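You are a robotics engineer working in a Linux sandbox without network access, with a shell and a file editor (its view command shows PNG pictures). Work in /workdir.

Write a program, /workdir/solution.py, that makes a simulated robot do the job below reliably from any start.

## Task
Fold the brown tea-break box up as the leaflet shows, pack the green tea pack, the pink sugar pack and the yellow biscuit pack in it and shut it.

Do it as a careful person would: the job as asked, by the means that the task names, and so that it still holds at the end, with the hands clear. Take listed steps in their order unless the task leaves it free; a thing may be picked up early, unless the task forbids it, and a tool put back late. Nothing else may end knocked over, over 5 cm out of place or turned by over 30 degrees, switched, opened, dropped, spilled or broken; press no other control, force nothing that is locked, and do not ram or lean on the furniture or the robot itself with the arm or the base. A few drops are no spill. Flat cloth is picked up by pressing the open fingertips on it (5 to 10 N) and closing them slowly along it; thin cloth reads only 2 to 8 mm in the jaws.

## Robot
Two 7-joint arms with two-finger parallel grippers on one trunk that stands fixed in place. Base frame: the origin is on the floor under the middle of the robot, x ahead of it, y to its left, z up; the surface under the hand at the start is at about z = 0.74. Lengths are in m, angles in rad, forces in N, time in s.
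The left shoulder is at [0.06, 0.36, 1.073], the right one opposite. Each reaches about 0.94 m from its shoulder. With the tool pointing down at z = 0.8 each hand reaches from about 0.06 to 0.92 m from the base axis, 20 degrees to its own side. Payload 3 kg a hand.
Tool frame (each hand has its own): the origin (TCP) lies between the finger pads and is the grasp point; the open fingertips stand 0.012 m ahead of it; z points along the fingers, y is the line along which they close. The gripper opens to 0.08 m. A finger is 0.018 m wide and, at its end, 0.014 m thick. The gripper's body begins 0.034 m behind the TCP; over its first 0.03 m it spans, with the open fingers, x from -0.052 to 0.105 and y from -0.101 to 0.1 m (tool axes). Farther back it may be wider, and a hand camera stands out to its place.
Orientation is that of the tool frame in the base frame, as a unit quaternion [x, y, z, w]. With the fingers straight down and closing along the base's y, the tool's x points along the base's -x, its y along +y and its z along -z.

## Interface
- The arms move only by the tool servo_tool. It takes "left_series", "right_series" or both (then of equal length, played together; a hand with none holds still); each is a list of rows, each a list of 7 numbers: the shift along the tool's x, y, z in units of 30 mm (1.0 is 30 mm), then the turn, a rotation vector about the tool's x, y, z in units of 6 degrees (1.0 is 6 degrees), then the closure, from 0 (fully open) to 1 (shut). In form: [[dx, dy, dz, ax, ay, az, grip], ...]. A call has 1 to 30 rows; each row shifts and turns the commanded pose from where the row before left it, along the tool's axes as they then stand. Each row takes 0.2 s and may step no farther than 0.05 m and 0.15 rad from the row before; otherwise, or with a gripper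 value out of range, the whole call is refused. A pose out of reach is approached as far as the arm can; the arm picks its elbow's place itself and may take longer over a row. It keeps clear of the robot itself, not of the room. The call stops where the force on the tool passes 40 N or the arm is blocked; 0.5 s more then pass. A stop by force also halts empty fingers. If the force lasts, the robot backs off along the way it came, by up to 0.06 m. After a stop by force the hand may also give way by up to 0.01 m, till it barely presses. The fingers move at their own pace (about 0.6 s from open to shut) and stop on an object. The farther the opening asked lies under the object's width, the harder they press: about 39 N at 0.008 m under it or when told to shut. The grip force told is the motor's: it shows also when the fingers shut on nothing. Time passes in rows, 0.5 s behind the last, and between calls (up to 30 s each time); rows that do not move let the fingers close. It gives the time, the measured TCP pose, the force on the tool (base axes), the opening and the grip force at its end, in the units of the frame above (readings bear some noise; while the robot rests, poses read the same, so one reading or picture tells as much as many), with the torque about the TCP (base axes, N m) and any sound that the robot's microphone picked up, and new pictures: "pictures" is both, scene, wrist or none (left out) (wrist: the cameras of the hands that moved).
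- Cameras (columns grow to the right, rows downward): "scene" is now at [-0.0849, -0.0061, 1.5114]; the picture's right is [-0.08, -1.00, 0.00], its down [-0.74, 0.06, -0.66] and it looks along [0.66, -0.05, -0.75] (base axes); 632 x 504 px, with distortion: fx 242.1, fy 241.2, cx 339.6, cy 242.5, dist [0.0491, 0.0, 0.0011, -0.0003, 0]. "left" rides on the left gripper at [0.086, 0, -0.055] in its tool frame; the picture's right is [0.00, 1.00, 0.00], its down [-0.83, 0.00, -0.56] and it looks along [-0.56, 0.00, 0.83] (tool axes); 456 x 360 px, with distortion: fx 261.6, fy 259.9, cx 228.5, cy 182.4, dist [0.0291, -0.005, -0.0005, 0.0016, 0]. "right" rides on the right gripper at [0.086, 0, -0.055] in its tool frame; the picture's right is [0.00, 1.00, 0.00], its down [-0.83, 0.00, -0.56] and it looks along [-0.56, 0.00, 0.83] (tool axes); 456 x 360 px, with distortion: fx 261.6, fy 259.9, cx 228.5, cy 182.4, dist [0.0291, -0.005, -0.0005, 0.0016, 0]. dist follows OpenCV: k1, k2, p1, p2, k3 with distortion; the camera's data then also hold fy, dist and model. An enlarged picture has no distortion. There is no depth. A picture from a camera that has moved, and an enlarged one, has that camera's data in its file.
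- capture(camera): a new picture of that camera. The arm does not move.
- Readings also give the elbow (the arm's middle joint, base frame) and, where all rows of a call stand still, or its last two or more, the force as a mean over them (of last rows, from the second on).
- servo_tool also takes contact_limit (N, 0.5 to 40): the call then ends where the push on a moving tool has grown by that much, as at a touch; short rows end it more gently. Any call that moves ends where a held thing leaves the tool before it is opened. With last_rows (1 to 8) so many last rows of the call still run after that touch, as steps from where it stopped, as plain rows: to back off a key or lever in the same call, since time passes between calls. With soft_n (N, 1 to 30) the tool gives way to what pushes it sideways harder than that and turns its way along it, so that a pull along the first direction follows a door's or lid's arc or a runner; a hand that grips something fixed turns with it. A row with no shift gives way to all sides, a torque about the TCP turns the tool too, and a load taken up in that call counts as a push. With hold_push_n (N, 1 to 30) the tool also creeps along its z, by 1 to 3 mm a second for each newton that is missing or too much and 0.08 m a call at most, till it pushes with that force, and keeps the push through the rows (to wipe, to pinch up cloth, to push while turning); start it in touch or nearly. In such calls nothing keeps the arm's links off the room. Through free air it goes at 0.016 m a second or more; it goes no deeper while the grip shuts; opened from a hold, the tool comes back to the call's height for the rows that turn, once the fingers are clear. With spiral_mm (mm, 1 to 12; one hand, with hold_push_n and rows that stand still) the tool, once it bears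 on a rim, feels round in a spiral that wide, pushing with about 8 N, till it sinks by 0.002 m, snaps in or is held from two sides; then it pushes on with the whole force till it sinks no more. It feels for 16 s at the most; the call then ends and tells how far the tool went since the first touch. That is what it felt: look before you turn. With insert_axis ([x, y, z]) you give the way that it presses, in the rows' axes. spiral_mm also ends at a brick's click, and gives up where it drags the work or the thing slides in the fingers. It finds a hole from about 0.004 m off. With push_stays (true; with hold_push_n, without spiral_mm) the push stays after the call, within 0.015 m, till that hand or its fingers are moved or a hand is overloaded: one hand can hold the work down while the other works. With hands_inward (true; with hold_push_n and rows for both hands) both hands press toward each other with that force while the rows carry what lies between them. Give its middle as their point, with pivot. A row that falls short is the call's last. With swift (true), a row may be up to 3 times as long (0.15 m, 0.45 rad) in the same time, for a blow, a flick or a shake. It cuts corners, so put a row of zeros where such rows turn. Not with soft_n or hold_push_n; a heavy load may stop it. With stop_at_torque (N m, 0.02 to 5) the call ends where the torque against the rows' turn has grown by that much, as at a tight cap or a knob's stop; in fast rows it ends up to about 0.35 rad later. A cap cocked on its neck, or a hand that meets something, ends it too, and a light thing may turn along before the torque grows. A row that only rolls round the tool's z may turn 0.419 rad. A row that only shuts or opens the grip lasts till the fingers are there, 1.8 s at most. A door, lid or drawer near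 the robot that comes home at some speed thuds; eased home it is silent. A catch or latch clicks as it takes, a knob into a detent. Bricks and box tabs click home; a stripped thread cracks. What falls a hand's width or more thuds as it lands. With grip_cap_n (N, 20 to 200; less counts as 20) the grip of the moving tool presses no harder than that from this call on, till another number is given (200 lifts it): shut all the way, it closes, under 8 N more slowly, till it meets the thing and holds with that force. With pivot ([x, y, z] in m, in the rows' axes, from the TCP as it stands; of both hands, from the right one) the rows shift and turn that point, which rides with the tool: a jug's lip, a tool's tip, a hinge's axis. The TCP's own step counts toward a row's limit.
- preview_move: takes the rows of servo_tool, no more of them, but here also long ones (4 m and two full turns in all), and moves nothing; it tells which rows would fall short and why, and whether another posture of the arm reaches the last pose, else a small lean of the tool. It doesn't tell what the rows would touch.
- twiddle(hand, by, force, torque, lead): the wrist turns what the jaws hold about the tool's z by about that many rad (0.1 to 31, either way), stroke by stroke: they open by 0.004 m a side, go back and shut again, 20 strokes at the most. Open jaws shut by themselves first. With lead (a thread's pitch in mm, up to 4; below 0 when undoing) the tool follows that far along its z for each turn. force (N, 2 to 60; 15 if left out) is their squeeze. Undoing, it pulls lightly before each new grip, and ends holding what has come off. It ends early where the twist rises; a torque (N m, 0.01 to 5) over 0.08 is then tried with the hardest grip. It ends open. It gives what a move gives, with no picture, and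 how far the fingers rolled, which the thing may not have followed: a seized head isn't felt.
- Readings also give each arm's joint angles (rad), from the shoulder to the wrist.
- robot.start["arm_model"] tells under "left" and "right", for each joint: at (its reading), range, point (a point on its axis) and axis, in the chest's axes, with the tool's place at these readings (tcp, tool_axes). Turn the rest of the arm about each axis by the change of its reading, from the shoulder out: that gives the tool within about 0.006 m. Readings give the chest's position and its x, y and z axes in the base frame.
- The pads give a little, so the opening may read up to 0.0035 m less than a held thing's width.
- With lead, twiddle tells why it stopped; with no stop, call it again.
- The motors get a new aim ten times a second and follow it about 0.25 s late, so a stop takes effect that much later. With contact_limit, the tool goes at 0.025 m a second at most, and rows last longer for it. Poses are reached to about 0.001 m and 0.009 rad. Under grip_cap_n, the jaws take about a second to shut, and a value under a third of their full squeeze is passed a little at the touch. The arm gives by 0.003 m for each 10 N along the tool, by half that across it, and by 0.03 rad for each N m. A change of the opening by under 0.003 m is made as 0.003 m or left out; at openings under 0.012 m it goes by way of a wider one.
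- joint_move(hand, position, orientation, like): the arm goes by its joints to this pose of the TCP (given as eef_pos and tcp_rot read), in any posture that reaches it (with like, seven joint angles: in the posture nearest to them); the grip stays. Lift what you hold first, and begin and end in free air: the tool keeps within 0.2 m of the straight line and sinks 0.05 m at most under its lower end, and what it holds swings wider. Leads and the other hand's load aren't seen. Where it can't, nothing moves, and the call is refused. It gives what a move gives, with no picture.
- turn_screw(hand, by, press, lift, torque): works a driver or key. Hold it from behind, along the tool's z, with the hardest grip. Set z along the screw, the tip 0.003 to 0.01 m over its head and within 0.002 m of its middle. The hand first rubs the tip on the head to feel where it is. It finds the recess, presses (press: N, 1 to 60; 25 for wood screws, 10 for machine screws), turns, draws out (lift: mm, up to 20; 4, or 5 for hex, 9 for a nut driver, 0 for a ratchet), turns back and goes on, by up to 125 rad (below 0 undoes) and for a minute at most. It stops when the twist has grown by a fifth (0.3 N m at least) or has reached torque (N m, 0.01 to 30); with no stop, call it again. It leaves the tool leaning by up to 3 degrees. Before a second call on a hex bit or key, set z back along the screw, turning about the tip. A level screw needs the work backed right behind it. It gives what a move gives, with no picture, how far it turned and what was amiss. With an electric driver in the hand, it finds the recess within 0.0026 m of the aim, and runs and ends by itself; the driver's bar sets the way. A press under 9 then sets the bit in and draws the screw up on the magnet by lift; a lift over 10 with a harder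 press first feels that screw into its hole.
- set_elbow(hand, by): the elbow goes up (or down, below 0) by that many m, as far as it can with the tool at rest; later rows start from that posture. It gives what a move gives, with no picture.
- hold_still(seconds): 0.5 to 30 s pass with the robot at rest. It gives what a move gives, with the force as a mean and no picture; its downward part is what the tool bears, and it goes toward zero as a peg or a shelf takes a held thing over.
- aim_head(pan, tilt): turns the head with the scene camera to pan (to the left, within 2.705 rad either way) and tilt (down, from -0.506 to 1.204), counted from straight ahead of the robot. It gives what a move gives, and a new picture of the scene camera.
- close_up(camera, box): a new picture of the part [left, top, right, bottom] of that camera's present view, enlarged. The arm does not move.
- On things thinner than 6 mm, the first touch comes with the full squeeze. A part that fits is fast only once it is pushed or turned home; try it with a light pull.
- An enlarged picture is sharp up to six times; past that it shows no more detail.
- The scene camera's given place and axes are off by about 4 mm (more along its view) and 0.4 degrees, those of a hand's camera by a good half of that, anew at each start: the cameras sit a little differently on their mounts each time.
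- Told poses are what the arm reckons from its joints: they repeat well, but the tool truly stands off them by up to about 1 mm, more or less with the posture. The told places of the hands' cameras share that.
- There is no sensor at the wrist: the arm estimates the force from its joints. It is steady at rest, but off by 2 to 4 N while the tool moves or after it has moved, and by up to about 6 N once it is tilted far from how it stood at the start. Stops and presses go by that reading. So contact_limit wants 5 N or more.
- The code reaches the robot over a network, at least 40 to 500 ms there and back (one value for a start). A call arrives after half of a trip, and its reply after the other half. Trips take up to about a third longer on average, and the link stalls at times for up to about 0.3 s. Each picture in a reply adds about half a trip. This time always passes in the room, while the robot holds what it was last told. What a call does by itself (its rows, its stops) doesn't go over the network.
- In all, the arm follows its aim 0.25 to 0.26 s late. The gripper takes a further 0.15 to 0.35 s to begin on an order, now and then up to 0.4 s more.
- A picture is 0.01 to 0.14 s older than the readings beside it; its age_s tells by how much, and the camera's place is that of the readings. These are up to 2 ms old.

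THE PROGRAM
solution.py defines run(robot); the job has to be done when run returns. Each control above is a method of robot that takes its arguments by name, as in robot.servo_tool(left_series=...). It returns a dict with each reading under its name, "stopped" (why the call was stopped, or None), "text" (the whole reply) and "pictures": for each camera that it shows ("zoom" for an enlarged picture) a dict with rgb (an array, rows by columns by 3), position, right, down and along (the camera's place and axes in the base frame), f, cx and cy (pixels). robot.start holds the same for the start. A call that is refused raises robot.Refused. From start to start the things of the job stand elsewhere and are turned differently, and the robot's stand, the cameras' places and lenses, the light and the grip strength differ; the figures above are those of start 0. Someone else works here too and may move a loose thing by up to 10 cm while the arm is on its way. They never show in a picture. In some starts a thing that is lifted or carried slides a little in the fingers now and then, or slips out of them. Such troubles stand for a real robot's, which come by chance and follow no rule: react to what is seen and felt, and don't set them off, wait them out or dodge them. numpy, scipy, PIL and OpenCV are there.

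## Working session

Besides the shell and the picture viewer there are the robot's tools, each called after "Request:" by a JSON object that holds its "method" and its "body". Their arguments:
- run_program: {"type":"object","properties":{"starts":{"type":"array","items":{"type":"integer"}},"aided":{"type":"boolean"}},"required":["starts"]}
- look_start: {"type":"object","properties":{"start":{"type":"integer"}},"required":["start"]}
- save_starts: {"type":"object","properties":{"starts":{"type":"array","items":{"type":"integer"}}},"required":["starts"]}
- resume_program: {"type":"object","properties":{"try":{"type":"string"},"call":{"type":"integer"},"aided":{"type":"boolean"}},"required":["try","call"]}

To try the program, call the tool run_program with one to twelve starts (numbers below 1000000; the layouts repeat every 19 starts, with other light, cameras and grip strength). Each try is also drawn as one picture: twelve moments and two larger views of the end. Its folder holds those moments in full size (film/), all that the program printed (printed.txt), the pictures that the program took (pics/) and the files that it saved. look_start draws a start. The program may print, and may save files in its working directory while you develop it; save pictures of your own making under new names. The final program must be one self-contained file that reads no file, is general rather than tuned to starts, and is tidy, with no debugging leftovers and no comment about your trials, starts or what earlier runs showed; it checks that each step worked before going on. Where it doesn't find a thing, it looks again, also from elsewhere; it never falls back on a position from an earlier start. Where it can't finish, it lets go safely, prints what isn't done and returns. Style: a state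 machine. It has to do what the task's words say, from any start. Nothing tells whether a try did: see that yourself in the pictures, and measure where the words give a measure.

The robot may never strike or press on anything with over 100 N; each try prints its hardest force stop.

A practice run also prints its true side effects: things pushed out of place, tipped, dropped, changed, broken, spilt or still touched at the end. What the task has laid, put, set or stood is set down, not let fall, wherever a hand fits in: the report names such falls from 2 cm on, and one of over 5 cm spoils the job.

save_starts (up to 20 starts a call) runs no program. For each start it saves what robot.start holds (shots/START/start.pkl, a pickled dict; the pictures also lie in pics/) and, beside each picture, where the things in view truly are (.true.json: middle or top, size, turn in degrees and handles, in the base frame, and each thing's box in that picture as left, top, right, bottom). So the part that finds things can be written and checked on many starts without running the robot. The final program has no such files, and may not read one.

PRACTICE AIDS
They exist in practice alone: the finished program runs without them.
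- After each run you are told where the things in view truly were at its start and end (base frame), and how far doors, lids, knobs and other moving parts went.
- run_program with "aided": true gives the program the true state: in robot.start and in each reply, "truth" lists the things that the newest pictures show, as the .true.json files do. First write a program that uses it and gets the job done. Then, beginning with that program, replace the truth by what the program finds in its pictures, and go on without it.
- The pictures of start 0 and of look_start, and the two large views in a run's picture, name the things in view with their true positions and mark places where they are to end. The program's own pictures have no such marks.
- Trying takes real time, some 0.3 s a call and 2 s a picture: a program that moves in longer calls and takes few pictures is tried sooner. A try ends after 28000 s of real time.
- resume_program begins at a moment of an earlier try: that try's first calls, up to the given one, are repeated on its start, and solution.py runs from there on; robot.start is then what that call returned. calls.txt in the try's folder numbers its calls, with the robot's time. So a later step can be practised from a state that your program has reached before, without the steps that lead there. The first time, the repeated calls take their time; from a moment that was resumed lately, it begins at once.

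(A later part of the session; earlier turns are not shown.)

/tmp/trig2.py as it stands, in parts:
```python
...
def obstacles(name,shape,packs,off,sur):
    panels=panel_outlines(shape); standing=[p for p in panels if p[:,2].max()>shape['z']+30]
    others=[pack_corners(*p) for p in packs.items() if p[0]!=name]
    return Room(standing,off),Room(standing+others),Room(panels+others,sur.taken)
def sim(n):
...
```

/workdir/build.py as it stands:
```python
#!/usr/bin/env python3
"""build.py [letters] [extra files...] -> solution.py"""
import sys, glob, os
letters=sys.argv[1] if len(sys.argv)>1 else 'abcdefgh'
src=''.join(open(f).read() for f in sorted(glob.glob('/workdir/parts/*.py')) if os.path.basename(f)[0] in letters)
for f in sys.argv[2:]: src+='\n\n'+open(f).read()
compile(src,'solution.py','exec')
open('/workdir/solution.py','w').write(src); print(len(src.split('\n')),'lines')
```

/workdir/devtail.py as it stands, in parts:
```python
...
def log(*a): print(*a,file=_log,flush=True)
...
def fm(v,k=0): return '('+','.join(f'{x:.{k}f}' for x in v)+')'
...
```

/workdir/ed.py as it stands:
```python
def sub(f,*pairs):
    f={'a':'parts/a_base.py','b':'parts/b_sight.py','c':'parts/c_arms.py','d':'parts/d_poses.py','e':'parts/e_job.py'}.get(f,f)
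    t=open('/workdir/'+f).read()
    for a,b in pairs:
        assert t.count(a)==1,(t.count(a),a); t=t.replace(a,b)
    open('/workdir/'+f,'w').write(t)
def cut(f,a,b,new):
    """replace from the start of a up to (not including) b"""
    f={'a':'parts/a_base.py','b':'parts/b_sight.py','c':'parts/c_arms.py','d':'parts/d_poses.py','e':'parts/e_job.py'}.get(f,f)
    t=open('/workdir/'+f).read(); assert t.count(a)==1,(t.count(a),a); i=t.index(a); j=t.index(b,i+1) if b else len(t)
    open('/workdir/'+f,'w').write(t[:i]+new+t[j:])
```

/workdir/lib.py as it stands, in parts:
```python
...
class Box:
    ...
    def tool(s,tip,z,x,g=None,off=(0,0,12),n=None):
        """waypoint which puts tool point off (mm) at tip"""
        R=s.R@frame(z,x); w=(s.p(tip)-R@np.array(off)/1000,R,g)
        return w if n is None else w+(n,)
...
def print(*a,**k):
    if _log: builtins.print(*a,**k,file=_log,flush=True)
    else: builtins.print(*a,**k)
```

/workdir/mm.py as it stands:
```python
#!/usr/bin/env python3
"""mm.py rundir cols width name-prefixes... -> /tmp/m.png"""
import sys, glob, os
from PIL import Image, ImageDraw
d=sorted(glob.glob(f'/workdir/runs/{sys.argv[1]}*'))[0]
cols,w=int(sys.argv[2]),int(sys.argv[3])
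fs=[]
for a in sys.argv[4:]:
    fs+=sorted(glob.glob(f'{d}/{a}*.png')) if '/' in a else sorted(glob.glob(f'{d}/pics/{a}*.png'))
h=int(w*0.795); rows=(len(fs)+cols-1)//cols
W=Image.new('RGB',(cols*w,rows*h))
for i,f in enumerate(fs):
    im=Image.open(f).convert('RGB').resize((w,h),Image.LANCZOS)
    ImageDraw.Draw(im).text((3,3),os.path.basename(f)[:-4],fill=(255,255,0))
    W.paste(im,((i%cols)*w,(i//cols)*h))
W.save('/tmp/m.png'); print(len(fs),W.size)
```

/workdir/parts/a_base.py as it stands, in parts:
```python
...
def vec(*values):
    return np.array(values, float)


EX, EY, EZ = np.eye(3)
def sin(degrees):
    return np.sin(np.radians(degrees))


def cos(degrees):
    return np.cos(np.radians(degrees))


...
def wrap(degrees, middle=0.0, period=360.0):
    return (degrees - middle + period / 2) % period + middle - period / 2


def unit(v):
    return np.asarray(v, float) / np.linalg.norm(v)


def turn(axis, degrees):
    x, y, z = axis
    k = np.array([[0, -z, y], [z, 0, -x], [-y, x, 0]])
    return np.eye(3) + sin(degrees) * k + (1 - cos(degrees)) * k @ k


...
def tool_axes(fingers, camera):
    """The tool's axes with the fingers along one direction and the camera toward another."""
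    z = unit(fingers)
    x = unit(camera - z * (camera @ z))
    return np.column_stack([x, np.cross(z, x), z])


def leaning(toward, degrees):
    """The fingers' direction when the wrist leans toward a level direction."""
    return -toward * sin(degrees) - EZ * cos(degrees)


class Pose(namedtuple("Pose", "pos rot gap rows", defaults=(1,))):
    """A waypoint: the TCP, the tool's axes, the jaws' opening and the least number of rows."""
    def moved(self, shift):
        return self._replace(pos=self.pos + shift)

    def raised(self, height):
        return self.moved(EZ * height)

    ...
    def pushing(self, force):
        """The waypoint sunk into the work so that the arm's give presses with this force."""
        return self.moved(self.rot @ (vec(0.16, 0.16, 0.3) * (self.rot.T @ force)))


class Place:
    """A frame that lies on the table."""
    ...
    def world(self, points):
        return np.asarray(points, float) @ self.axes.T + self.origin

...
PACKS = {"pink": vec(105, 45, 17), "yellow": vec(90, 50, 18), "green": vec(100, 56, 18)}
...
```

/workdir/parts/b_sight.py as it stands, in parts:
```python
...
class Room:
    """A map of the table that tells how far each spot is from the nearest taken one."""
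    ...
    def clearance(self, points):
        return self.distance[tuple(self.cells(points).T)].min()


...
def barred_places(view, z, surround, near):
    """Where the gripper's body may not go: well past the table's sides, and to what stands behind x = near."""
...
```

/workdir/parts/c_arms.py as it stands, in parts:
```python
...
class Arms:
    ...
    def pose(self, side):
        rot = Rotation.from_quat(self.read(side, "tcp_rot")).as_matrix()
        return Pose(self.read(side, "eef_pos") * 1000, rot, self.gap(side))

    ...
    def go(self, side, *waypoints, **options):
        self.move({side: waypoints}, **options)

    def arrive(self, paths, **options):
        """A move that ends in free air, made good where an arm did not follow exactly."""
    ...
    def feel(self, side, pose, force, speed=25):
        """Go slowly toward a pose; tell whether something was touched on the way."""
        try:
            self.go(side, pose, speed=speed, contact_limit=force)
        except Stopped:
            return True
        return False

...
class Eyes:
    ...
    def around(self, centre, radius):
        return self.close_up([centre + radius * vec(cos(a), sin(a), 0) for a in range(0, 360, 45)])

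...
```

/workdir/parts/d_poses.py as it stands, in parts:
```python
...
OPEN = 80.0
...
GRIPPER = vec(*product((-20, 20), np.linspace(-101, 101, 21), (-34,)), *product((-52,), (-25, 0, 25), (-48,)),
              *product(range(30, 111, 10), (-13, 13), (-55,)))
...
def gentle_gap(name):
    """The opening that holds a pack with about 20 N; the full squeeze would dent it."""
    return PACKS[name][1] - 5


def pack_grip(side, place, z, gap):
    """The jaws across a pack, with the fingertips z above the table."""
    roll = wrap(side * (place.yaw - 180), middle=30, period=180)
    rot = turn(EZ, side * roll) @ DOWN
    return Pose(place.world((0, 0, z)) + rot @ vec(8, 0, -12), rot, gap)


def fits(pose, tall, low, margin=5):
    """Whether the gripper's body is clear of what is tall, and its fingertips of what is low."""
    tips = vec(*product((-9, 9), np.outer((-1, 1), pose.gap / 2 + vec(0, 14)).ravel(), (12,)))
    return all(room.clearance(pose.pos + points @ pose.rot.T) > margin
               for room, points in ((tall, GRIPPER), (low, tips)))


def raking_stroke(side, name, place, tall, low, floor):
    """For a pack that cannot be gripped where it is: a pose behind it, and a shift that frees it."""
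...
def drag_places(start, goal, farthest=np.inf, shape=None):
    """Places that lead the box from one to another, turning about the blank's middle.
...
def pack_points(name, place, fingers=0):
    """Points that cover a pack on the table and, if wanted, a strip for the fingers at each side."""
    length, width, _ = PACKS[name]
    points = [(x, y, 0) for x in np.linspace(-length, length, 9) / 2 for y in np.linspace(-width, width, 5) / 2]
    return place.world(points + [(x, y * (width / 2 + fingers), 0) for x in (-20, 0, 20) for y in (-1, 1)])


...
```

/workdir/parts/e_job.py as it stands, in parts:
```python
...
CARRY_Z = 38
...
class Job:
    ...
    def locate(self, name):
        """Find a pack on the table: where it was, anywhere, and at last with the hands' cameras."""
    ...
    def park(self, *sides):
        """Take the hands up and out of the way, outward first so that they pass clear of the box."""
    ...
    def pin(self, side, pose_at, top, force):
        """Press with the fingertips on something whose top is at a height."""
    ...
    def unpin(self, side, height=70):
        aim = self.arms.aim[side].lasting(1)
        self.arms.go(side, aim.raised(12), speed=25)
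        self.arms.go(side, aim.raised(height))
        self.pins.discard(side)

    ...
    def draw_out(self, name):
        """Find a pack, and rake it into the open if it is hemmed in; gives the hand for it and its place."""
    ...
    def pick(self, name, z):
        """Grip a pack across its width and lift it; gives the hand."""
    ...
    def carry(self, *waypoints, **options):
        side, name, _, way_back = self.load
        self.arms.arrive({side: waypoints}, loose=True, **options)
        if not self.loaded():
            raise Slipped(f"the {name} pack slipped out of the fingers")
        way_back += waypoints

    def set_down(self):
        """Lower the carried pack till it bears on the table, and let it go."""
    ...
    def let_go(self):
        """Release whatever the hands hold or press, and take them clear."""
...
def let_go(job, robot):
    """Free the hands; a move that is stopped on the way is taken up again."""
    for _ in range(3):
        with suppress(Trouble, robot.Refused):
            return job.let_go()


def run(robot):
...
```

```bash
cd /workdir && cat runs/108_start141/log.txt | cut -c1-160; cat runs/108_start141/printed.txt; grep "draw_out:147[456] " runs/108_start141/moves.txt | cut -c1-130
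```

```text
resumed /workdir/runs/105_start141/state_0301_PACK.pkl
   slip yellow (-9.3,11.4,-3.4)
   [317] stopped stopped in row 8 (right hand): the held thing left the tool; the commanded pose is now the measured one
setup TROUBLE the yellow pack slipped out of the fingers
freed (483,-486,749,-170,0) t=560
   slip yellow (-8.8,11.2,-2.3)
set up (560,-169,749,180,0)
freed (560,-181,749,-179,0) t=643
   slip yellow (-9.6,11.6,-2.3)
set up (740,-250,749,-90,0)
freed (674,-250,749,-90,0) t=748
   slip yellow (-8.3,11.4,-2.6)
set up (450,-577,749,-90,0)
   [445] stopped stopped in row 17 (right hand): the force on the tool passed its limit at 40 N (the readings are from after th
TROUBLE stopped in row 17 (right hand): the force on the tool passed its limit at 40 N (the readings are from after the stop); the commanded pose is now the mea
   [450] stopped stopped in row 16 (right hand): the force on the tool passed its limit at 40 N (the readings are from after th
setup TROUBLE stopped in row 16 (right hand): the force on the tool passed its limit at 40 N (the readings are from after the stop); the commanded pose is now t
   [451] stopped stopped in row 3 (right hand): the force on the tool passed its limit at 49 N (the readings are from after the
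   [461] stopped stopped in row 17 (right hand): the force on the tool passed its limit at 40 N (the readings are from after th
TROUBLE stopped in row 17 (right hand): the force on the tool passed its limit at 40 N (the readings are from after the stop); the commanded pose is now the mea
   [303] Lpick:1482>draw_out:1474 r(621.3,-37.9,39.1) F(-1,1,1) g23.6 j2.4,-1.1,0.3,2.1 e-0.46
   [304] Lpick:1482>draw_out:1475 r(620.1,-37.7,10.9) F(0,-1,1) g23.6 j2.3,-1.0,0.2,2.1 e-0.44
   [305] Lpick:1482>draw_out:1476 r(566.1,-37.4,12.0) F(-0,0,0) g23.6 j2.4,-0.9,0.2,2.1 e-0.39
   [345] Ldraw_out:1474 r(160.6,30.1,39.8) F(1,-1,0) g23.6 j2.3,0.8,0.4,-2.0 e-0.31
   [346] Ldraw_out:1475 r(160.7,30.2,21.6) F(1,0,0) g23.9 j2.2,0.8,0.4,-2.0 e-0.31
   [347] Ldraw_out:1476 r(254.9,30.1,22.4) F(0,-2,-1) g23.6 j2.3,0.8,0.4,-2.2 e-0.35
   [352] Ldraw_out:1474 r(153.5,30.0,39.7) F(2,-0,-1) g23.6 j2.2,0.8,0.4,-2.0 e-0.31
   [353] Ldraw_out:1475 r(153.0,29.7,21.8) F(1,-1,1) g23.9 j2.2,0.8,0.4,-2.0 e-0.31
   [354] Ldraw_out:1476 r(247.4,29.7,21.7) F(1,1,-2) g23.6 j2.3,0.8,0.4,-2.2 e-0.35
   [359] Ldraw_out:1474 r(156.9,29.9,39.2) F(1,-0,-0) g23.6 j2.2,0.8,0.4,-2.0 e-0.31
   [360] Ldraw_out:1475 r(157.4,30.4,21.5) F(2,-1,-1) g23.9 j2.2,0.8,0.4,-2.0 e-0.31
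   [361] Ldraw_out:1476 r(251.9,30.0,22.6) F(0,-1,-2) g23.6 j2.3,0.8,0.4,-2.2 e-0.35
   [368] Lpick:1482>draw_out:1474 r(152.1,30.2,39.5) F(2,0,-2) g23.6 j2.2,0.8,0.4,-2.0 e-0.31
   [369] Lpick:1482>draw_out:1475 r(152.0,29.8,21.5) F(2,0,-1) g23.9 j2.2,0.8,0.4,-2.0 e-0.30
   [370] Lpick:1482>draw_out:1476 r(246.8,29.6,21.4) F(2,-0,-2) g23.6 j2.3,0.8,0.4,-2.2 e-0.34
   [375] Lpick:1482>draw_out:1474 r(157.9,30.8,39.0) F(2,-1,-2) g23.6 j2.3,0.8,0.4,-2.0 e-0.31
   [376] Lpick:1482>draw_out:1475 r(157.5,31.2,21.4) F(0,-1,-0) g23.9 j2.2,0.8,0.4,-2.0 e-0.31
   [377] Lpick:1482>draw_out:1476 r(232.7,29.9,21.8) F(-0,0,-2) g23.6 j2.3,0.8,0.4,-2.1 e-0.34
   [402] Ldraw_out:1474 r(250.2,237.6,40.3) F(2,-1,1) g23.9 j1.8,-0.4,0.2,0.5 e-0.33
   [403] Ldraw_out:1475 r(250.2,238.0,21.7) F(1,-2,1) g23.6 j1.8,-0.4,0.2,0.5 e-0.33
   [404] Ldraw_out:1476 r(250.9,163.0,21.5) F(2,-2,0) g23.9 j2.1,-0.4,0.0,0.6 e-0.31
   [409] Ldraw_out:1474 r(249.2,235.2,39.1) F(2,-3,-0) g23.9 j1.8,-0.4,0.2,0.5 e-0.33
   [410] Ldraw_out:1475 r(249.2,235.8,21.6) F(1,-1,1) g23.9 j1.8,-0.4,0.2,0.5 e-0.33
   [411] Ldraw_out:1476 r(249.3,160.9,21.4) F(2,-2,0) g23.9 j2.1,-0.4,-0.0,0.6 e-0.31
   [416] Ldraw_out:1474 r(248.2,235.7,39.6) F(1,-2,0) g23.9 j1.8,-0.4,0.2,0.5 e-0.33
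   [417] Ldraw_out:1475 r(248.7,235.3,12.4) F(3,-2,0) g23.9 j1.8,-0.4,0.2,0.5 e-0.33
   [418] Ldraw_out:1476 r(248.1,180.5,12.3) F(1,-1,0) g23.9 j2.0,-0.4,0.0,0.6 e-0.31
   [445] Ldraw_out:1474 r(623.9,-79.5,188.5) F(-5,-0,3) g23.9 j2.6,-0.7,0.5,1.6 e-0.39
   [450] Lpick:1482>draw_out:1474 r(623.1,-80.4,229.9) F(-4,-2,2) g23.9 j2.6,-0.5,0.6,1.5 e-0.36
   [454] Ldraw_out:1474 r(620.6,-80.4,38.8) F(-1,1,1) g23.9 j2.5,-1.1,0.2,2.1 e-0.43
   [455] Ldraw_out:1475 r(620.8,-80.4,21.6) F(-1,-0,2) g23.9 j2.5,-1.0,0.1,2.1 e-0.42
   [456] Ldraw_out:1476 r(545.8,-80.4,21.7) F(1,0,0) g23.9 j2.6,-0.8,0.1,2.0 e-0.35
   [461] Ldraw_out:1474 r(623.4,-79.3,213.1) F(-0,0,1) g23.9 j2.6,-0.6,0.6,1.5 e-0.37
```

```bash
cd /workdir && cat > cfg.py <<'E'
RETRY=4
FROM=[]
STATE='/workdir/runs/105_start141/state_0301_PACK.pkl'
lab='''
def truth(name):
    self.eyes.around(self.packs[name].origin,180); return vec(*spy.truth[name])
name='yellow'; side=self.pick(name,9); spot=Place(640,-400,90,self.table)
self.carry(pack_grip(side,spot,CARRY_Z,gentle_gap(name)),speed=150); self.set_down(); self.packs[name]=spot
arms.go(side,arms.aim[side].raised(100)); self.park(side)
for lean,gap,tilt,force,sign in [(22,24,0,10,1),(22,24,0,20,-1),(0,24,0,12,1),(10,0,0,12,-1),(22,80,6,12,1),(10,80,9,12,-1),(22,4,0,12,1)]:
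    place=self.locate(name); a=truth(name); way=-EX
    rot=turn(EX,tilt)@tool_axes(leaning(way,lean),way)
    spots=[vec(9 if lean else 0,s*gap/2*(tilt>0),12) for s in (-1,1)]
    sp=max(spots,key=lambda v:(rot@v)[2])
    def at(z): return Pose(place.origin+z*EZ-rot@sp,rot,gap)
    arms.arrive({side:[at(230),at(35)]}); arms.go(side,at(21),speed=40); f0=arms.force(side)
    p=at(18).pushing(-force*EZ); arms.go(side,p,speed=12); f1=arms.force(side)-f0
    arms.go(side,p.moved(way*50*sign),speed=25); f2=arms.force(side)-f0
    arms.go(side,p.moved(way*50*sign).raised(20),speed=40); arms.go(side,arms.aim[side].raised(150)); self.park(side)
    log(lean,gap,tilt,force,sign,'F',fm(f1),fm(f2),'moved',fm(truth(name)-a))
'''
E
```

```text
(no output)
```

Request:
{"method": "resume_program", "body": {"try": "103_start141", "call": 315, "aided": true}}

```text
start 141: the program ran to its end; ended at 655 s after 98 calls; force stops 0; side effects: none; picture: runs/109_start141/film.png
truly, at the start (base frame, m): brown tea-break box middle [0.397, -0.17, 0.741], turned -88.0 degrees; green tea pack middle [0.555, 0.179, 0.749], turned -20.0 degrees; brown tea-break box inside top [0.401, -0.17, 0.743], turned -88.0 degrees; pink sugar pack middle [0.61, -0.404, 0.748], turned -106.0 degrees; yellow biscuit pack middle [0.432, -0.49, 0.749], turned -113.0 degrees; brown tea-break box right inner wall middle [0.404, -0.374, 0.741], turned to 0.0 degrees (shut 90.0, open 0.0); brown tea-break box left lid wing middle [0.572, -0.048, 0.741], turned to 0.0 degrees (shut 90.0, open 0.0); brown tea-break box right wall top middle [0.403, -0.34, 0.741], turned to 0.0 degrees (shut 90.0, open 0.0); brown tea-break box left back ear middle [0.481, -0.04, 0.741], turned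 to 0.0 degrees (shut 90.0, open 0.0); brown tea-break box right outer wall middle [0.402, -0.305, 0.741], turned to -0.0 degrees (shut 90.0, open 0.0); brown tea-break box right back ear middle [0.491, -0.292, 0.741], turned to 0.0 degrees (shut 90.0, open 0.0); brown tea-break box left inner wall middle [0.389, 0.034, 0.741], turned to 0.0 degrees (shut 90.0, open 0.0); brown tea-break box left wall top middle [0.39, 0.0, 0.741], turned to 0.0 degrees (shut 90.0, open 0.0); brown tea-break box left outer wall middle [0.391, -0.035, 0.741], turned to -0.0 degrees (shut 90.0, open 0.0); brown tea-break box lid middle [0.576, -0.163, 0.741], turned to -0.0 degrees (shut 90.0, open 0.0); brown tea-break box right front ear middle [0.312, -0.299, 0.741], turned to -0.0 degrees (shut 90.0, open 0.0)
truly, at the end (base frame, m): brown tea-break box middle [0.532, 0.001, 0.741], turned -90.0 degrees; green tea pack middle [0.677, 0.197, 0.749], turned -30.0 degrees; brown tea-break box inside top [0.536, 0.001, 0.743], turned -90.0 degrees; pink sugar pack middle [0.536, 0.049, 0.751], turned -180.0 degrees; yellow biscuit pack middle [0.594, -0.402, 0.749], turned -90.0 degrees; thumb nut middle [0.525, 0.42, 0.747], turned -90.0 degrees; cup sign middle [0.616, 0.415, 0.795], turned -90.0 degrees; thumb nut middle [0.525, 0.5, 0.747], turned -90.0 degrees; strainer middle [0.615, 0.515, 0.752], turned -90.0 degrees; drain funnel middle [0.715, 0.415, 0.778], turned -90.0 degrees; brown tea-break box left lid wing middle [0.591, 0.116, 0.863], turned to 1.2 degrees (shut 90.0, open 0.0); brown tea-break box right lid wing middle [0.592, -0.115, 0.863], turned to 0.8 degrees (shut 90.0, open 0.0); drain bottle middle [0.715, 0.515, 0.8], turned -90.0 degrees; brown tea-break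 box left wall top middle [0.531, 0.101, 0.805], turned to 81.8 degrees (shut 90.0, open 0.0); brown tea-break box right wall top middle [0.532, -0.1, 0.805], turned to 82.6 degrees (shut 90.0, open 0.0); brown tea-break box left outer wall middle [0.531, 0.104, 0.773], turned to 89.6 degrees (shut 90.0, open 0.0)
truly, parts that move: brown tea-break box right inner wall turns from 90 (shut) to 0 (open) degrees: 0 at the start, 0 to 96.7 on the way, 96.7 at the end; brown tea-break box left lid wing turns from 90 (shut) to 0 (open) degrees: 0 at the start, 0 to 1.2 on the way, 1.2 at the end; brown tea-break box right wall top turns from 90 (shut) to 0 (open) degrees: 0 at the start, 0 to 82.6 on the way, 82.6 at the end; brown tea-break box left back ear turns from 90 (shut) to 0 (open) degrees: 0 at the start, 0 to 0 on the way, 0 at the end; brown tea-break box right outer wall turns from 90 (shut) to 0 (open) degrees: -0 at the start, -0 to -0 on the way, -0 at the end; brown tea-break box right back ear turns from 90 (shut) to 0 (open) degrees: 0 at the start, 0 to 0 on the way, 0 at the end; brown tea-break box left inner wall turns from 90 (shut) to 0 (open) degrees: 0 at the start, 0 to 97.5 on the way, 97.5 at the end; brown tea-break box left wall top turns from 90 (shut) to 0 (open) degrees: 0 at the start, 0 to 81.8 on the way, 81.8 at the end
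```

```bash
cd /workdir && cat runs/109_start141/log.txt | cut -c1-160; cat runs/109_start141/printed.txt
```

```text
resumed /workdir/runs/105_start141/state_0301_PACK.pkl
   slip yellow (-7.6,11.2,-2.7)
22 24 0 10 1 F (-2,0,7) (1,-0,5) moved (-49,1,0,0,0)
22 24 0 20 -1 F (-4,1,14) (-4,1,12) moved (50,0,0,0,0)
0 24 0 12 1 F (-2,0,9) (2,1,8) moved (-50,0,0,0,0)
10 0 0 12 -1 F (-3,-2,9) (-5,-1,11) moved (50,0,0,0,0)
22 80 6 12 1 F (-2,1,7) (2,2,5) moved (-49,0,0,0,0)
10 80 9 12 -1 F (0,1,7) (-2,-1,8) moved (50,0,0,0,0)
22 4 0 12 1 F (-3,1,6) (0,0,5) moved (-48,-1,0,0,0)
```

```bash
cd /workdir && python3 - <<'E'
import sys; sys.path.insert(0,'/workdir')
from ed import sub,cut
sub('b',("(Room.YS < right - 25)","(Room.YS < right - 20)"))
cut('d','def fits(','def drag_places(','''def can_grip(grip, tall, low, margin):
    """Whether the gripper's body is clear of what is tall, and its open fingertips of what is low."""
    tips = vec(*product((-9, 9), (-54, -40, 40, 54), (12,)))
    return min(tall.clearance(grip.world(GRIPPER)), low.clearance(grip.world(tips))) > margin


def sliding_stroke(side, name, place, tall, low, floor):
    """For a pack that cannot be gripped where it is: a pose on its top, and a shift that frees it."""
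    points, grip = pack_points(name, place), pack_grip(side, place, 0, OPEN)
    if can_grip(grip, tall, low, 5):
        return None
    presses = [Place(*place.origin[:2], side * roll, place.origin[2])
               .pose((0, 0, PACKS[name][2]), leaning(-EX, lean), -EX, 20, (9, 0, 12))
               for lean, roll in product((2, 22), (0, 45, 90, -45, -90))]
    for distance, angle in product(range(30, 151, 20), range(0, 360, 30)):
        path = np.outer(range(0, distance + 1, 10), (cos(angle), sin(angle), 0))
        if (can_grip(grip.moved(path[-1]), tall, low, 22)
                and floor.clearance(np.vstack(path[2:, None] + points)) > 4):
            rooms = [min(tall.clearance(np.vstack(path[:, None] + press.world(GRIPPER))), 20) for press in presses]
            if max(rooms) > 5:
                return presses[np.argmax(rooms)], path[-1]
    return None


''')
sub('a',('''    def moved(self, shift):
''','''    def world(self, points):
        """Where points of the tool are."""
        return points @ self.rot.T + self.pos

    def moved(self, shift):
'''))
sub('e',('and rake it into the open','and slide it into the open'),
('''            if not (stroke := strokes_left and raking_stroke(side, name, place, *rooms)):
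                return side, place
            start, shift = stroke
            arms.arrive({side: [start.moved(shift).raised(230), start.raised(230), start.raised(28)]})
            arms.feel(side, start, 8)
            arms.feel(side, arms.aim[side].moved(shift), 15)
            arms.go(side, arms.aim[side].moved(-8 * unit(shift)).raised(20), arms.aim[side].raised(230))
            self.park(side)
''','''            if not (stroke := strokes_left and sliding_stroke(side, name, place, *rooms)):
                return side, place
            press, shift = stroke
            arms.arrive({side: [press.moved(shift).raised(215), press.raised(215), press.raised(25)]}, speed=140)
            self.pin(side, press.raised, 0, -13 * EZ)
            arms.go(side, arms.aim[side].moved(shift), speed=30)
            self.unpin(side, 215)
            self.park(side)
'''),("the fingertips do not bear on the card","the fingertips do not bear on anything"))
E
grep -n "\.rot\.T$\|@ pose.rot.T\|@ tool.rot.T" parts/*.py
python3 /tmp/trig.py; cat > /tmp/trig3.py <<'E'
import sys; sys.path.insert(0,'/tmp'); sys.path.insert(0,'/workdir')
from trig2 import *
rng=np.random.default_rng(0); cnt=Counter(); bad=[]; tmax=0
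for n in S:
    picks,sur,off=sim(n)
    for kind,name,shape,packs in picks:
        rooms=obstacles(name,shape,packs,off,sur); p=packs[name]; side=1 if p.origin[1]<0 else -1
        if not can_grip(pack_grip(side,p,0,OPEN),*rooms[:2],5): print(n,n%19,kind,name,sliding_stroke(side,name,p,*rooms)[1])
        for _ in range(30):
            a,d=rng.uniform(0,360),rng.uniform(40,100); q=Place(*(p.origin[:2]+d*vec(cos(a),sin(a))),p.yaw+rng.uniform(-15,15),740)
            if rooms[2].clearance(pack_points(name,q))<8 or rooms[0].clearance(pack_points(name,q))<8: continue
            if can_grip(pack_grip(side,q,0,OPEN),*rooms[:2],5): cnt['free']+=1; continue
            t=time.time(); st=sliding_stroke(side,name,q,*rooms); tmax=max(tmax,time.time()-t)
            cnt['slide' if st else 'none']+=1
            if not st: bad.append((n%19,kind,name,*q.origin[:2].round(),round(wrap(q.yaw,0,180))))
print(cnt,tmax); print(*[' '.join(map(str,b)) for b in bad[::max(1,len(bad)//50)]],sep='; ')
E
python3 /tmp/trig3.py
```

```text
parts/b_sight.py:255:        model = view.project(tool.pos + (edges @ turn(EY, pitch).T + (x, 0, z)) @ tool.rot.T)[0]
parts/c_arms.py:103:            (0, -75, -65), (0, 75, -65), (90, 0, -62)) @ pose.rot.T
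139 6 p green [ 0. 50.  0.]
Counter({'free': 2957, 'slide': 293, 'none': 11}) 0.035498857498168945
1 p yellow 669.0 -143.0 -83; 1 p yellow 639.0 -120.0 78; 3 p green 665.0 140.0 11; 4 p green 634.0 147.0 85; 7 p green 637.0 156.0 24; 8 p green 674.0 138.0 -33; 8 p green 678.0 107.0 -14; 8 p green 659.0 95.0 -10; 12 p pink 448.0 -501.0 -19; 15 p green 676.0 150.0 48; 15 p green 678.0 158.0 44
```

```bash
cd /workdir && sed -n 97,110p parts/c_arms.py && python3 - <<'E'
import sys; sys.path.insert(0,'/workdir')
from ed import sub,cut
sub('d',("(0, 45, 90, -45, -90))]","(0, 45, 90, -45, -90, 135, 180))]"))
sub('b',("tool.pos + (edges @ turn(EY, pitch).T + (x, 0, z)) @ tool.rot.T","tool.world(edges @ turn(EY, pitch).T + (x, 0, z))"))
sub('c',("= pose.pos + vec(\n","= pose.world(vec(\n"),("(90, 0, -62)) @ pose.rot.T","(90, 0, -62)))"))
E
python3 /tmp/trig3.py; ./build.py abcde devtail.py; cat > cfg.py <<'E'
RETRY=4
FROM=[]
STATE='/workdir/runs/105_start141/state_0301_PACK.pkl'
lab='''
self.barred=self.barred|(Room.YS<Room.YS[self.barred[100].argmin()]+5)
def truth(name):
    self.eyes.around(self.packs[name].origin,180); return fm(spy.truth[name])
def put(name,x,y,yaw,gx,gy):
    side=self.pick(name,9); spot=Place(x,y,yaw,self.table)
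    self.carry(pack_grip(side,spot,CARRY_Z,gentle_gap(name)),speed=150); self.set_down(); self.packs[name]=spot
    arms.go(side,arms.aim[side].raised(100)); self.park(side)
    shift=vec(gx-x,gy-y,0); way=unit(shift)
    along=(pack_points(name,spot)-spot.origin)@way
    rot=tool_axes(leaning(-way,5),-way); start=Pose(spot.origin+way*(along.min()-17)+8*EZ-rot@vec(0,0,12),rot,24)
    arms.arrive({side:[start.raised(230),start]}); arms.go(side,start.moved(shift+8*way),speed=40); arms.go(side,start,start.raised(230)); self.park(side)
    self.packs[name]=Place(gx,gy,yaw,self.table); log('set up',truth(name))
def free(name):
    try: side,place=self.draw_out(name); log('freed',truth(name),f't={spy.t:.0f}')
    except Trouble as e: log('TROUBLE',e); self.let_go()
for name,*args in [('yellow',480,-480,0,480,-600),('yellow',560,-290,0,560,-170),('yellow',650,-250,90,740,-250),('yellow',390,-460,90,390,-578),('green',680,215,0,680,130),('green',620,210,0,620,298)]:
    try: put(name,*args)
    except Trouble as e: log('setup TROUBLE',e); self.let_go()
    free(name)
'''
E
```

```text
    def balls(self, side):
        """Spheres (middle and radius) that cover an arm."""
        pose, roll = self.pose(side), self.read(side, "joint angles")[6]
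        wrist, cuff, palm, left, right, camera = pose.pos + vec(
            (88 * np.cos(roll), -side * 88 * np.sin(roll), -207), (0, 0, -207), (0, 0, -100),
            (0, -75, -65), (0, 75, -65), (90, 0, -62)) @ pose.rot.T
        elbow = self.read(side, "elbow") * 1000
        chains = [(vec(*SHOULDER[side], 1073), elbow, 90), (elbow, wrist, 90), (wrist, cuff, 65), (cuff, palm, 55),
                  (left, right, 40), (palm, camera, 25)]
        chains += [(pose.pos + pose.rot[:, 1] * finger * (pose.gap / 2 + 7), end, 18)
                   for finger, end in ((-1, left), (1, right))]
        return np.vstack([np.linspace((*a, radius), (*b, radius), 5) for a, b, radius in chains])

139 6 p green [ 0. 50.  0.]
Counter({'free': 2957, 'slide': 303, 'none': 1}) 0.009578466415405273
12 p pink 448.0 -501.0 -19
2003 lines
```

Request:
{"method": "resume_program", "body": {"try": "103_start141", "call": 315, "aided": true}}

```text
start 141: the program ran to its end; ended at 874 s after 222 calls; force stops 1, the hardest at 40 N; side effects: none; picture: runs/110_start141/film.png
truly, at the start (base frame, m): brown tea-break box middle [0.397, -0.17, 0.741], turned -88.0 degrees; green tea pack middle [0.555, 0.179, 0.749], turned -20.0 degrees; brown tea-break box inside top [0.401, -0.17, 0.743], turned -88.0 degrees; pink sugar pack middle [0.61, -0.404, 0.748], turned -106.0 degrees; yellow biscuit pack middle [0.432, -0.49, 0.749], turned -113.0 degrees; brown tea-break box right inner wall middle [0.404, -0.374, 0.741], turned to 0.0 degrees (shut 90.0, open 0.0); brown tea-break box left lid wing middle [0.572, -0.048, 0.741], turned to 0.0 degrees (shut 90.0, open 0.0); brown tea-break box right wall top middle [0.403, -0.34, 0.741], turned to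 0.0 degrees (shut 90.0, open 0.0); brown tea-break box left back ear middle [0.481, -0.04, 0.741], turned to 0.0 degrees (shut 90.0, open 0.0); brown tea-break box right outer wall middle [0.402, -0.305, 0.741], turned to -0.0 degrees (shut 90.0, open 0.0); brown tea-break box right back ear middle [0.491, -0.292, 0.741], turned to 0.0 degrees (shut 90.0, open 0.0); brown tea-break box left inner wall middle [0.389, 0.034, 0.741], turned to 0.0 degrees (shut 90.0, open 0.0); brown tea-break box left wall top middle [0.39, 0.0, 0.741], turned to 0.0 degrees (shut 90.0, open 0.0); brown tea-break box left outer wall middle [0.391, -0.035, 0.741], turned to -0.0 degrees (shut 90.0, open 0.0); brown tea-break box lid middle [0.576, -0.163, 0.741], turned to -0.0 degrees (shut 90.0, open 0.0); brown tea-break box right front ear middle [0.312, -0.299, 0.741], turned to -0.0 degrees (shut 90.0, open 0.0)
truly, at the end (base frame, m): brown tea-break box middle [0.532, 0.0, 0.741], turned -89.0 degrees; green tea pack middle [0.648, 0.208, 0.749], turned 0.0 degrees; brown tea-break box inside top [0.536, 0.0, 0.743], turned -89.0 degrees; pink sugar pack middle [0.536, 0.049, 0.751], turned -179.0 degrees; yellow biscuit pack middle [0.39, -0.509, 0.749], turned -90.0 degrees; thumb nut middle [0.525, 0.42, 0.747], turned -90.0 degrees; cup sign middle [0.616, 0.415, 0.795], turned -90.0 degrees; thumb nut middle [0.525, 0.5, 0.747], turned -90.0 degrees; strainer middle [0.615, 0.515, 0.752], turned -90.0 degrees; drain funnel middle [0.715, 0.415, 0.778], turned -90.0 degrees; brown tea-break box left lid wing middle [0.589, 0.116, 0.863], turned to 1.2 degrees (shut 90.0, open 0.0); brown tea-break box right lid wing middle [0.592, -0.114, 0.863], turned to 0.8 degrees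 (shut 90.0, open 0.0); drain bottle middle [0.715, 0.515, 0.8], turned -90.0 degrees; brown tea-break box left wall top middle [0.531, 0.101, 0.805], turned to 81.8 degrees (shut 90.0, open 0.0); brown tea-break box right wall top middle [0.533, -0.1, 0.805], turned to 82.6 degrees (shut 90.0, open 0.0); brown tea-break box left outer wall middle [0.531, 0.104, 0.773], turned to 89.6 degrees (shut 90.0, open 0.0)
truly, parts that move: brown tea-break box right inner wall turns from 90 (shut) to 0 (open) degrees: 0 at the start, 0 to 96.7 on the way, 96.7 at the end; brown tea-break box left lid wing turns from 90 (shut) to 0 (open) degrees: 0 at the start, 0 to 1.5 on the way, 1.2 at the end; brown tea-break box right wall top turns from 90 (shut) to 0 (open) degrees: 0 at the start, 0 to 82.6 on the way, 82.6 at the end; brown tea-break box left back ear turns from 90 (shut) to 0 (open) degrees: 0 at the start, 0 to 0 on the way, 0 at the end; brown tea-break box right outer wall turns from 90 (shut) to 0 (open) degrees: -0 at the start, -0 to 89.6 on the way, 89.6 at the end; brown tea-break box right back ear turns from 90 (shut) to 0 (open) degrees: 0 at the start, 0 to 0 on the way, 0 at the end; brown tea-break box left inner wall turns from 90 (shut) to 0 (open) degrees: 0 at the start, 0 to 97.5 on the way, 97.5 at the end; brown tea-break box left wall top turns from 90 (shut) to 0 (open) degrees: 0 at the start, 0 to 81.8 on the way, 81.8 at the end
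```

```bash
cd /workdir && cat runs/110_start141/log.txt | cut -c1-160; cat runs/110_start141/printed.txt; grep "draw_out:14.. \|draw_out:14..>pin" runs/110_start141/moves.txt | cut -c1-130 | grep -v "pin:119[0-5]"
```

```text
resumed /workdir/runs/105_start141/state_0301_PACK.pkl
   slip yellow (-8.0,11.2,-2.9)
set up (478,-601,749,-180,0)
freed (523,-524,749,-180,0) t=598
   slip yellow (-8.2,11.5,-2.7)
set up (560,-169,749,-180,0)
freed (526,-229,749,-180,0) t=649
   slip yellow (-8.3,11.5,-2.4)
set up (741,-251,749,-90,0)
freed (672,-251,749,-90,0) t=698
   slip yellow (-8.5,12.1,-2.0)
set up (390,-578,749,-90,0)
freed (390,-509,749,-90,0) t=756
   slip green (-11.5,13.4,-1.9)
set up (681,129,749,0,0)
freed (716,190,749,0,0) t=823
   slip green (-8.9,14.4,-0.3)
   [505] stopped stopped in row 17 (left hand): the force on the tool passed its limit at 40 N (the readings are from after the
setup TROUBLE stopped in row 17 (left hand): the force on the tool passed its limit at 40 N (the readings are from after the stop); the commanded pose is now th
freed (648,208,749,0,0) t=874
   [303] Lpick:1486>draw_out:1478 r(560.6,-36.7,43.0) F(-0,-0,-0) g19.8 j2.5,-0.2,0.3,1.3 e-0.45
   [304] Lpick:1486>draw_out:1479>pin:1197 r(560.6,-36.5,31.0) F(1,-1,-0) g19.8 j2.4,-0.2,0.3,1.3 e-0.45
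   [305] Lpick:1486>draw_out:1479>pin:1198 r(560.9,-36.8,21.9) F(1,-1,-0) g19.8 j2.4,-0.2,0.3,1.3 e-0.45
   [306] Lpick:1486>draw_out:1479>pin:1200 r(560.5,-37.0,18.1) F(-0,-5,10) g19.5 j2.4,-0.2,0.3,1.3 e-0.46
   [307] Lpick:1486>draw_out:1479>pin:1205 r(560.5,-37.0,18.1) F(-0,-5,10) g19.5 j2.4,-0.2,0.3,1.3 e-0.46
   [308] Lpick:1486>draw_out:1480 r(518.2,-10.4,18.2) F(2,-2,8) g19.8 j2.4,-0.2,0.3,1.4 e-0.44
   [334] Ldraw_out:1478 r(608.1,-53.6,45.7) F(0,-0,2) g19.8 j2.4,-1.1,0.3,2.1 e-0.44
   [335] Ldraw_out:1479>pin:1197 r(607.6,-53.4,34.0) F(-1,-1,-0) g19.8 j2.4,-1.0,0.2,2.1 e-0.43
   [336] Ldraw_out:1479>pin:1198 r(607.8,-53.3,25.4) F(0,-0,1) g19.8 j2.4,-1.0,0.2,2.1 e-0.42
   [337] Ldraw_out:1479>pin:1200 r(608.1,-53.6,21.4) F(1,-2,12) g19.8 j2.4,-1.0,0.2,2.1 e-0.42
   [338] Ldraw_out:1479>pin:1205 r(608.1,-53.5,21.4) F(1,-3,12) g19.8 j2.4,-1.0,0.2,2.1 e-0.42
   [339] Ldraw_out:1480 r(531.8,-8.2,21.2) F(2,-5,14) g19.8 j2.4,-0.4,0.2,1.8 e-0.33
   [367] Ldraw_out:1478 r(159.5,31.1,46.5) F(1,-1,-1) g19.8 j2.3,0.8,0.4,-2.0 e-0.30
   [368] Ldraw_out:1479>pin:1197 r(159.5,31.4,33.8) F(2,-1,-1) g19.8 j2.2,0.8,0.4,-2.0 e-0.30
   [369] Ldraw_out:1479>pin:1198 r(159.4,31.1,24.3) F(1,-1,-1) g19.8 j2.2,0.9,0.4,-2.0 e-0.30
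   [370] Ldraw_out:1479>pin:1200 r(159.5,31.3,21.3) F(0,-4,9) g20.1 j2.2,0.9,0.4,-2.0 e-0.30
   [371] Ldraw_out:1479>pin:1205 r(159.3,31.6,21.3) F(2,-5,12) g20.1 j2.2,0.9,0.4,-2.0 e-0.30
   [372] Ldraw_out:1480 r(220.0,-2.1,21.2) F(2,0,9) g19.8 j2.4,0.9,0.4,-2.2 e-0.33
   [400] Ldraw_out:1478 r(250.8,220.7,45.6) F(1,-2,2) g19.8 j1.9,-0.4,0.2,0.5 e-0.33
   [401] Ldraw_out:1479>pin:1197 r(250.6,220.7,34.6) F(1,-2,0) g19.8 j1.8,-0.4,0.2,0.5 e-0.33
   [402] Ldraw_out:1479>pin:1198 r(251.0,220.5,24.7) F(2,-2,1) g19.8 j1.8,-0.4,0.1,0.5 e-0.33
   [403] Ldraw_out:1479>pin:1200 r(250.9,220.9,21.5) F(2,-4,7) g19.8 j1.8,-0.4,0.1,0.5 e-0.33
   [404] Ldraw_out:1479>pin:1205 r(250.8,221.3,21.5) F(2,-5,10) g19.8 j1.8,-0.4,0.1,0.5 e-0.33
   [405] Ldraw_out:1480 r(250.6,152.8,21.3) F(2,-1,11) g19.8 j2.1,-0.5,-0.0,0.6 e-0.31
   [433] Ldraw_out:1478 r(585.4,-141.4,45.9) F(0,-0,2) g19.8 j2.6,1.5,0.3,0.2 e-0.19
   [434] Ldraw_out:1479>pin:1197 r(585.3,-140.4,34.2) F(0,-1,1) g19.8 j2.6,1.5,0.3,0.1 e-0.19
   [435] Ldraw_out:1479>pin:1198 r(585.4,-140.5,25.1) F(-1,-0,1) g19.8 j2.6,1.6,0.3,0.1 e-0.19
   [436] Ldraw_out:1479>pin:1200 r(585.5,-140.2,21.2) F(-2,-1,10) g19.8 j2.6,1.6,0.3,0.1 e-0.19
   [437] Ldraw_out:1479>pin:1205 r(585.5,-140.2,21.1) F(-4,-1,13) g19.8 j2.6,1.6,0.3,0.1 e-0.19
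   [438] Ldraw_out:1480 r(517.9,-140.9,21.2) F(4,1,14) g19.8 j2.7,1.5,0.3,0.4 e-0.15
   [478] Ldraw_out:1478 l(-245.4,110.5,231.7) F(0,0,-0) g20.1 j2.0,-0.1,0.9,-2.0 e0.36
   [479] Ldraw_out:1478 l(-129.9,142.3,43.5) F(-1,-1,1) g20.1 j1.7,-0.4,0.8,-2.5 e0.34
   [480] Ldraw_out:1479>pin:1197 l(-130.0,141.8,31.7) F(-1,-1,1) g20.1 j1.7,-0.5,0.7,-2.5 e0.34
   [481] Ldraw_out:1479>pin:1198 l(-130.1,142.2,22.2) F(0,-1,1) g20.1 j1.7,-0.5,0.7,-2.5 e0.34
   [482] Ldraw_out:1479>pin:1200 l(-130.5,143.4,18.3) F(-0,-4,8) g20.1 j1.7,-0.5,0.7,-2.5 e0.34
   [483] Ldraw_out:1479>pin:1205 l(-130.5,143.5,18.2) F(-1,-4,11) g20.1 j1.7,-0.5,0.7,-2.5 e0.34
   [484] Ldraw_out:1480 l(-190.4,178.6,18.3) F(2,-1,9) g20.1 j1.6,-0.5,0.8,-2.6 e0.36
   [512] Ldraw_out:1478 l(-200.8,90.1,46.4) F(0,-1,0) g20.1 j2.1,0.4,0.4,-1.8 e0.37
   [513] Ldraw_out:1479>pin:1197 l(-200.4,90.0,34.4) F(-0,-0,0) g20.1 j2.1,0.4,0.4,-1.8 e0.37
   [514] Ldraw_out:1479>pin:1198 l(-201.2,89.9,24.7) F(1,-0,1) g20.1 j2.1,0.4,0.4,-1.8 e0.37
   [515] Ldraw_out:1479>pin:1200 l(-201.0,90.2,21.4) F(-1,-2,10) g20.1 j2.1,0.4,0.4,-1.8 e0.37
   [516] Ldraw_out:1479>pin:1205 l(-201.0,90.2,21.3) F(-1,-3,13) g20.1 j2.1,0.4,0.4,-1.8 e0.37
   [517] Ldraw_out:1480 l(-200.4,121.8,21.5) F(1,-1,10) g20.1 j2.0,0.3,0.5,-1.7 e0.37
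```

```bash
cd /workdir
cat runs/103_start140/printed.txt | cut -c1-150; ls runs/103_start140/pics | grep png | tail -14 | tr '\n' ' '; grep -n "preview\|joint_move" runs/103_start140/calls.txt | tail -12 | tr '\n' ' '; P=$(ls runs/103_start140/pics | grep png | tail -6 | sed 's/.png//'); ./mm.py 103_start140 3 480 $P
```

```text
Trying to fold the back wall up: stopped in row 2 (left hand): the force on the tool passed its limit at 40 N (the readings are from after the stop); 
Trying to fold the four ears in: an ear at the left does not stay in.
Trying to fold the lid's wings and tuck flap: stopped in row 5 (left hand): the force on the tool passed its limit at 40 N (the readings are from afte
Trying to shut the lid: the lid does not stay shut.
The box is folded, packed and shut.
501_left.png 502_right.png 510_zoom.png 511_left.png 512_right.png 518_zoom.png 520_zoom.png 521_left.png 545_zoom.png 546_left.png 547_right.png 552_zoom.png 553_left.png 554_right.png 394:394 690.4 s joint_move 395:395 692.7 s joint_move 415:415 723.6 s joint_move 419:419 731.9 s joint_move 464:464 820.4 s joint_move 465:465 823.4 s joint_move 488:488 877.9 s joint_move 489:489 880.2 s joint_move 495:495 892.8 s joint_move 496:496 895.1 s joint_move 502:502 909.2 s joint_move 503:503 911.5 s joint_move 6 (1440, 762)
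```

View /tmp/m.png

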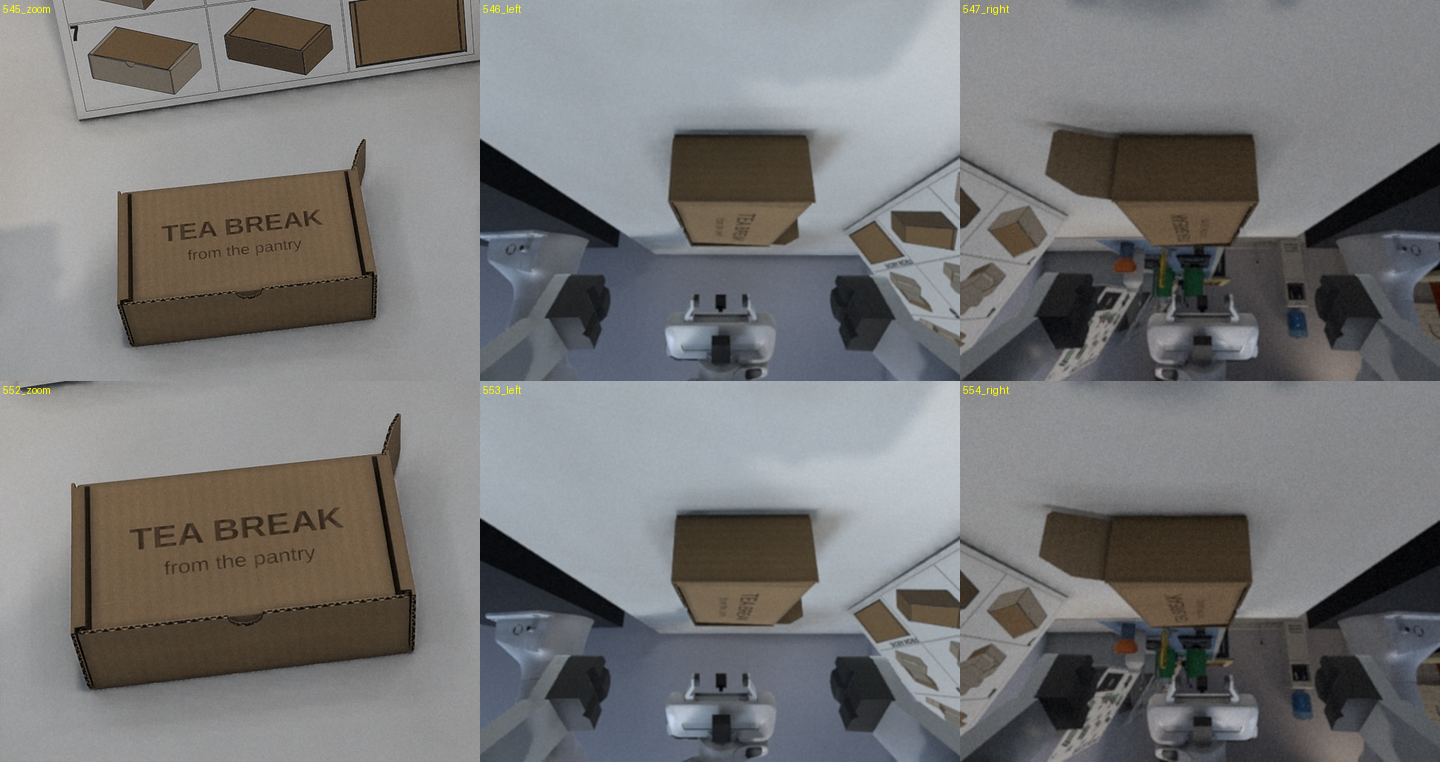

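```bash
cd /workdir
ls runs/103_start140/pics | grep png | sed 's/.png//' | tr '\n' ' '; cat > ends.py <<'E'
#!/usr/bin/env python3
"""ends.py run... : last scene zoom of each try -> /tmp/m.png"""
import sys,glob
from PIL import Image,ImageDraw
ds=[d for r in sys.argv[1:] for d in sorted(glob.glob(f'/workdir/runs/{r}_*'))]
cols=6 if len(ds)>12 else 4; w=1680//cols; h=int(w*.795)
W=Image.new('RGB',(cols*w,-(-len(ds)//cols)*h))
for i,d in enumerate(ds):
    im=Image.open(sorted(glob.glob(d+'/pics/*_zoom.png'))[-1]).convert('RGB').resize((w,h),Image.LANCZOS).point(lambda v:min(255,int(v*1.25)))
    ImageDraw.Draw(im).text((3,3),d.split('start')[1],fill=(255,0,0)); W.paste(im,(i%cols*w,i//cols*h))
W.save('/tmp/m.png')
E
chmod +x ends.py; ./ends.py 098 099 103
```

```text
000_left 000_right 000_scene 004_zoom 005_zoom 008_left 009_right 012_left 013_right 018_zoom 019_zoom 022_right 027_right 037_zoom 040_left 045_left 055_zoom 059_zoom 060_left 061_right 110_zoom 111_zoom 115_zoom 116_right 129_zoom 130_zoom 132_zoom 133_left 134_right 167_zoom 168_zoom 170_zoom 171_left 180_zoom 181_left 194_zoom 195_left 196_right 203_zoom 205_zoom 206_right 215_zoom 216_right 228_zoom 229_left 230_right 239_zoom 241_zoom 242_right 251_zoom 252_right 265_zoom 266_left 267_right 270_zoom 271_left 272_right 302_zoom 304_zoom 305_left 314_zoom 315_left 316_right 344_zoom 345_zoom 347_right 352_right 355_zoom 356_right 358_right 365_zoom 366_zoom 368_right 373_right 376_zoom 377_right 379_right 386_zoom 387_zoom 389_left 393_left 397_zoom 398_left 400_left 407_zoom 408_zoom 410_zoom 411_right 421_zoom 422_left 423_right 437_zoom 438_left 439_right 445_zoom 447_zoom 448_left 457_zoom 458_left 459_right 470_zoom 472_zoom 473_left 482_zoom 483_left 484_right 500_zoom 501_left 502_right 510_zoom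 511_left 512_right 518_zoom 520_zoom 521_left 545_zoom 546_left 547_right 552_zoom 553_left 554_right 
```

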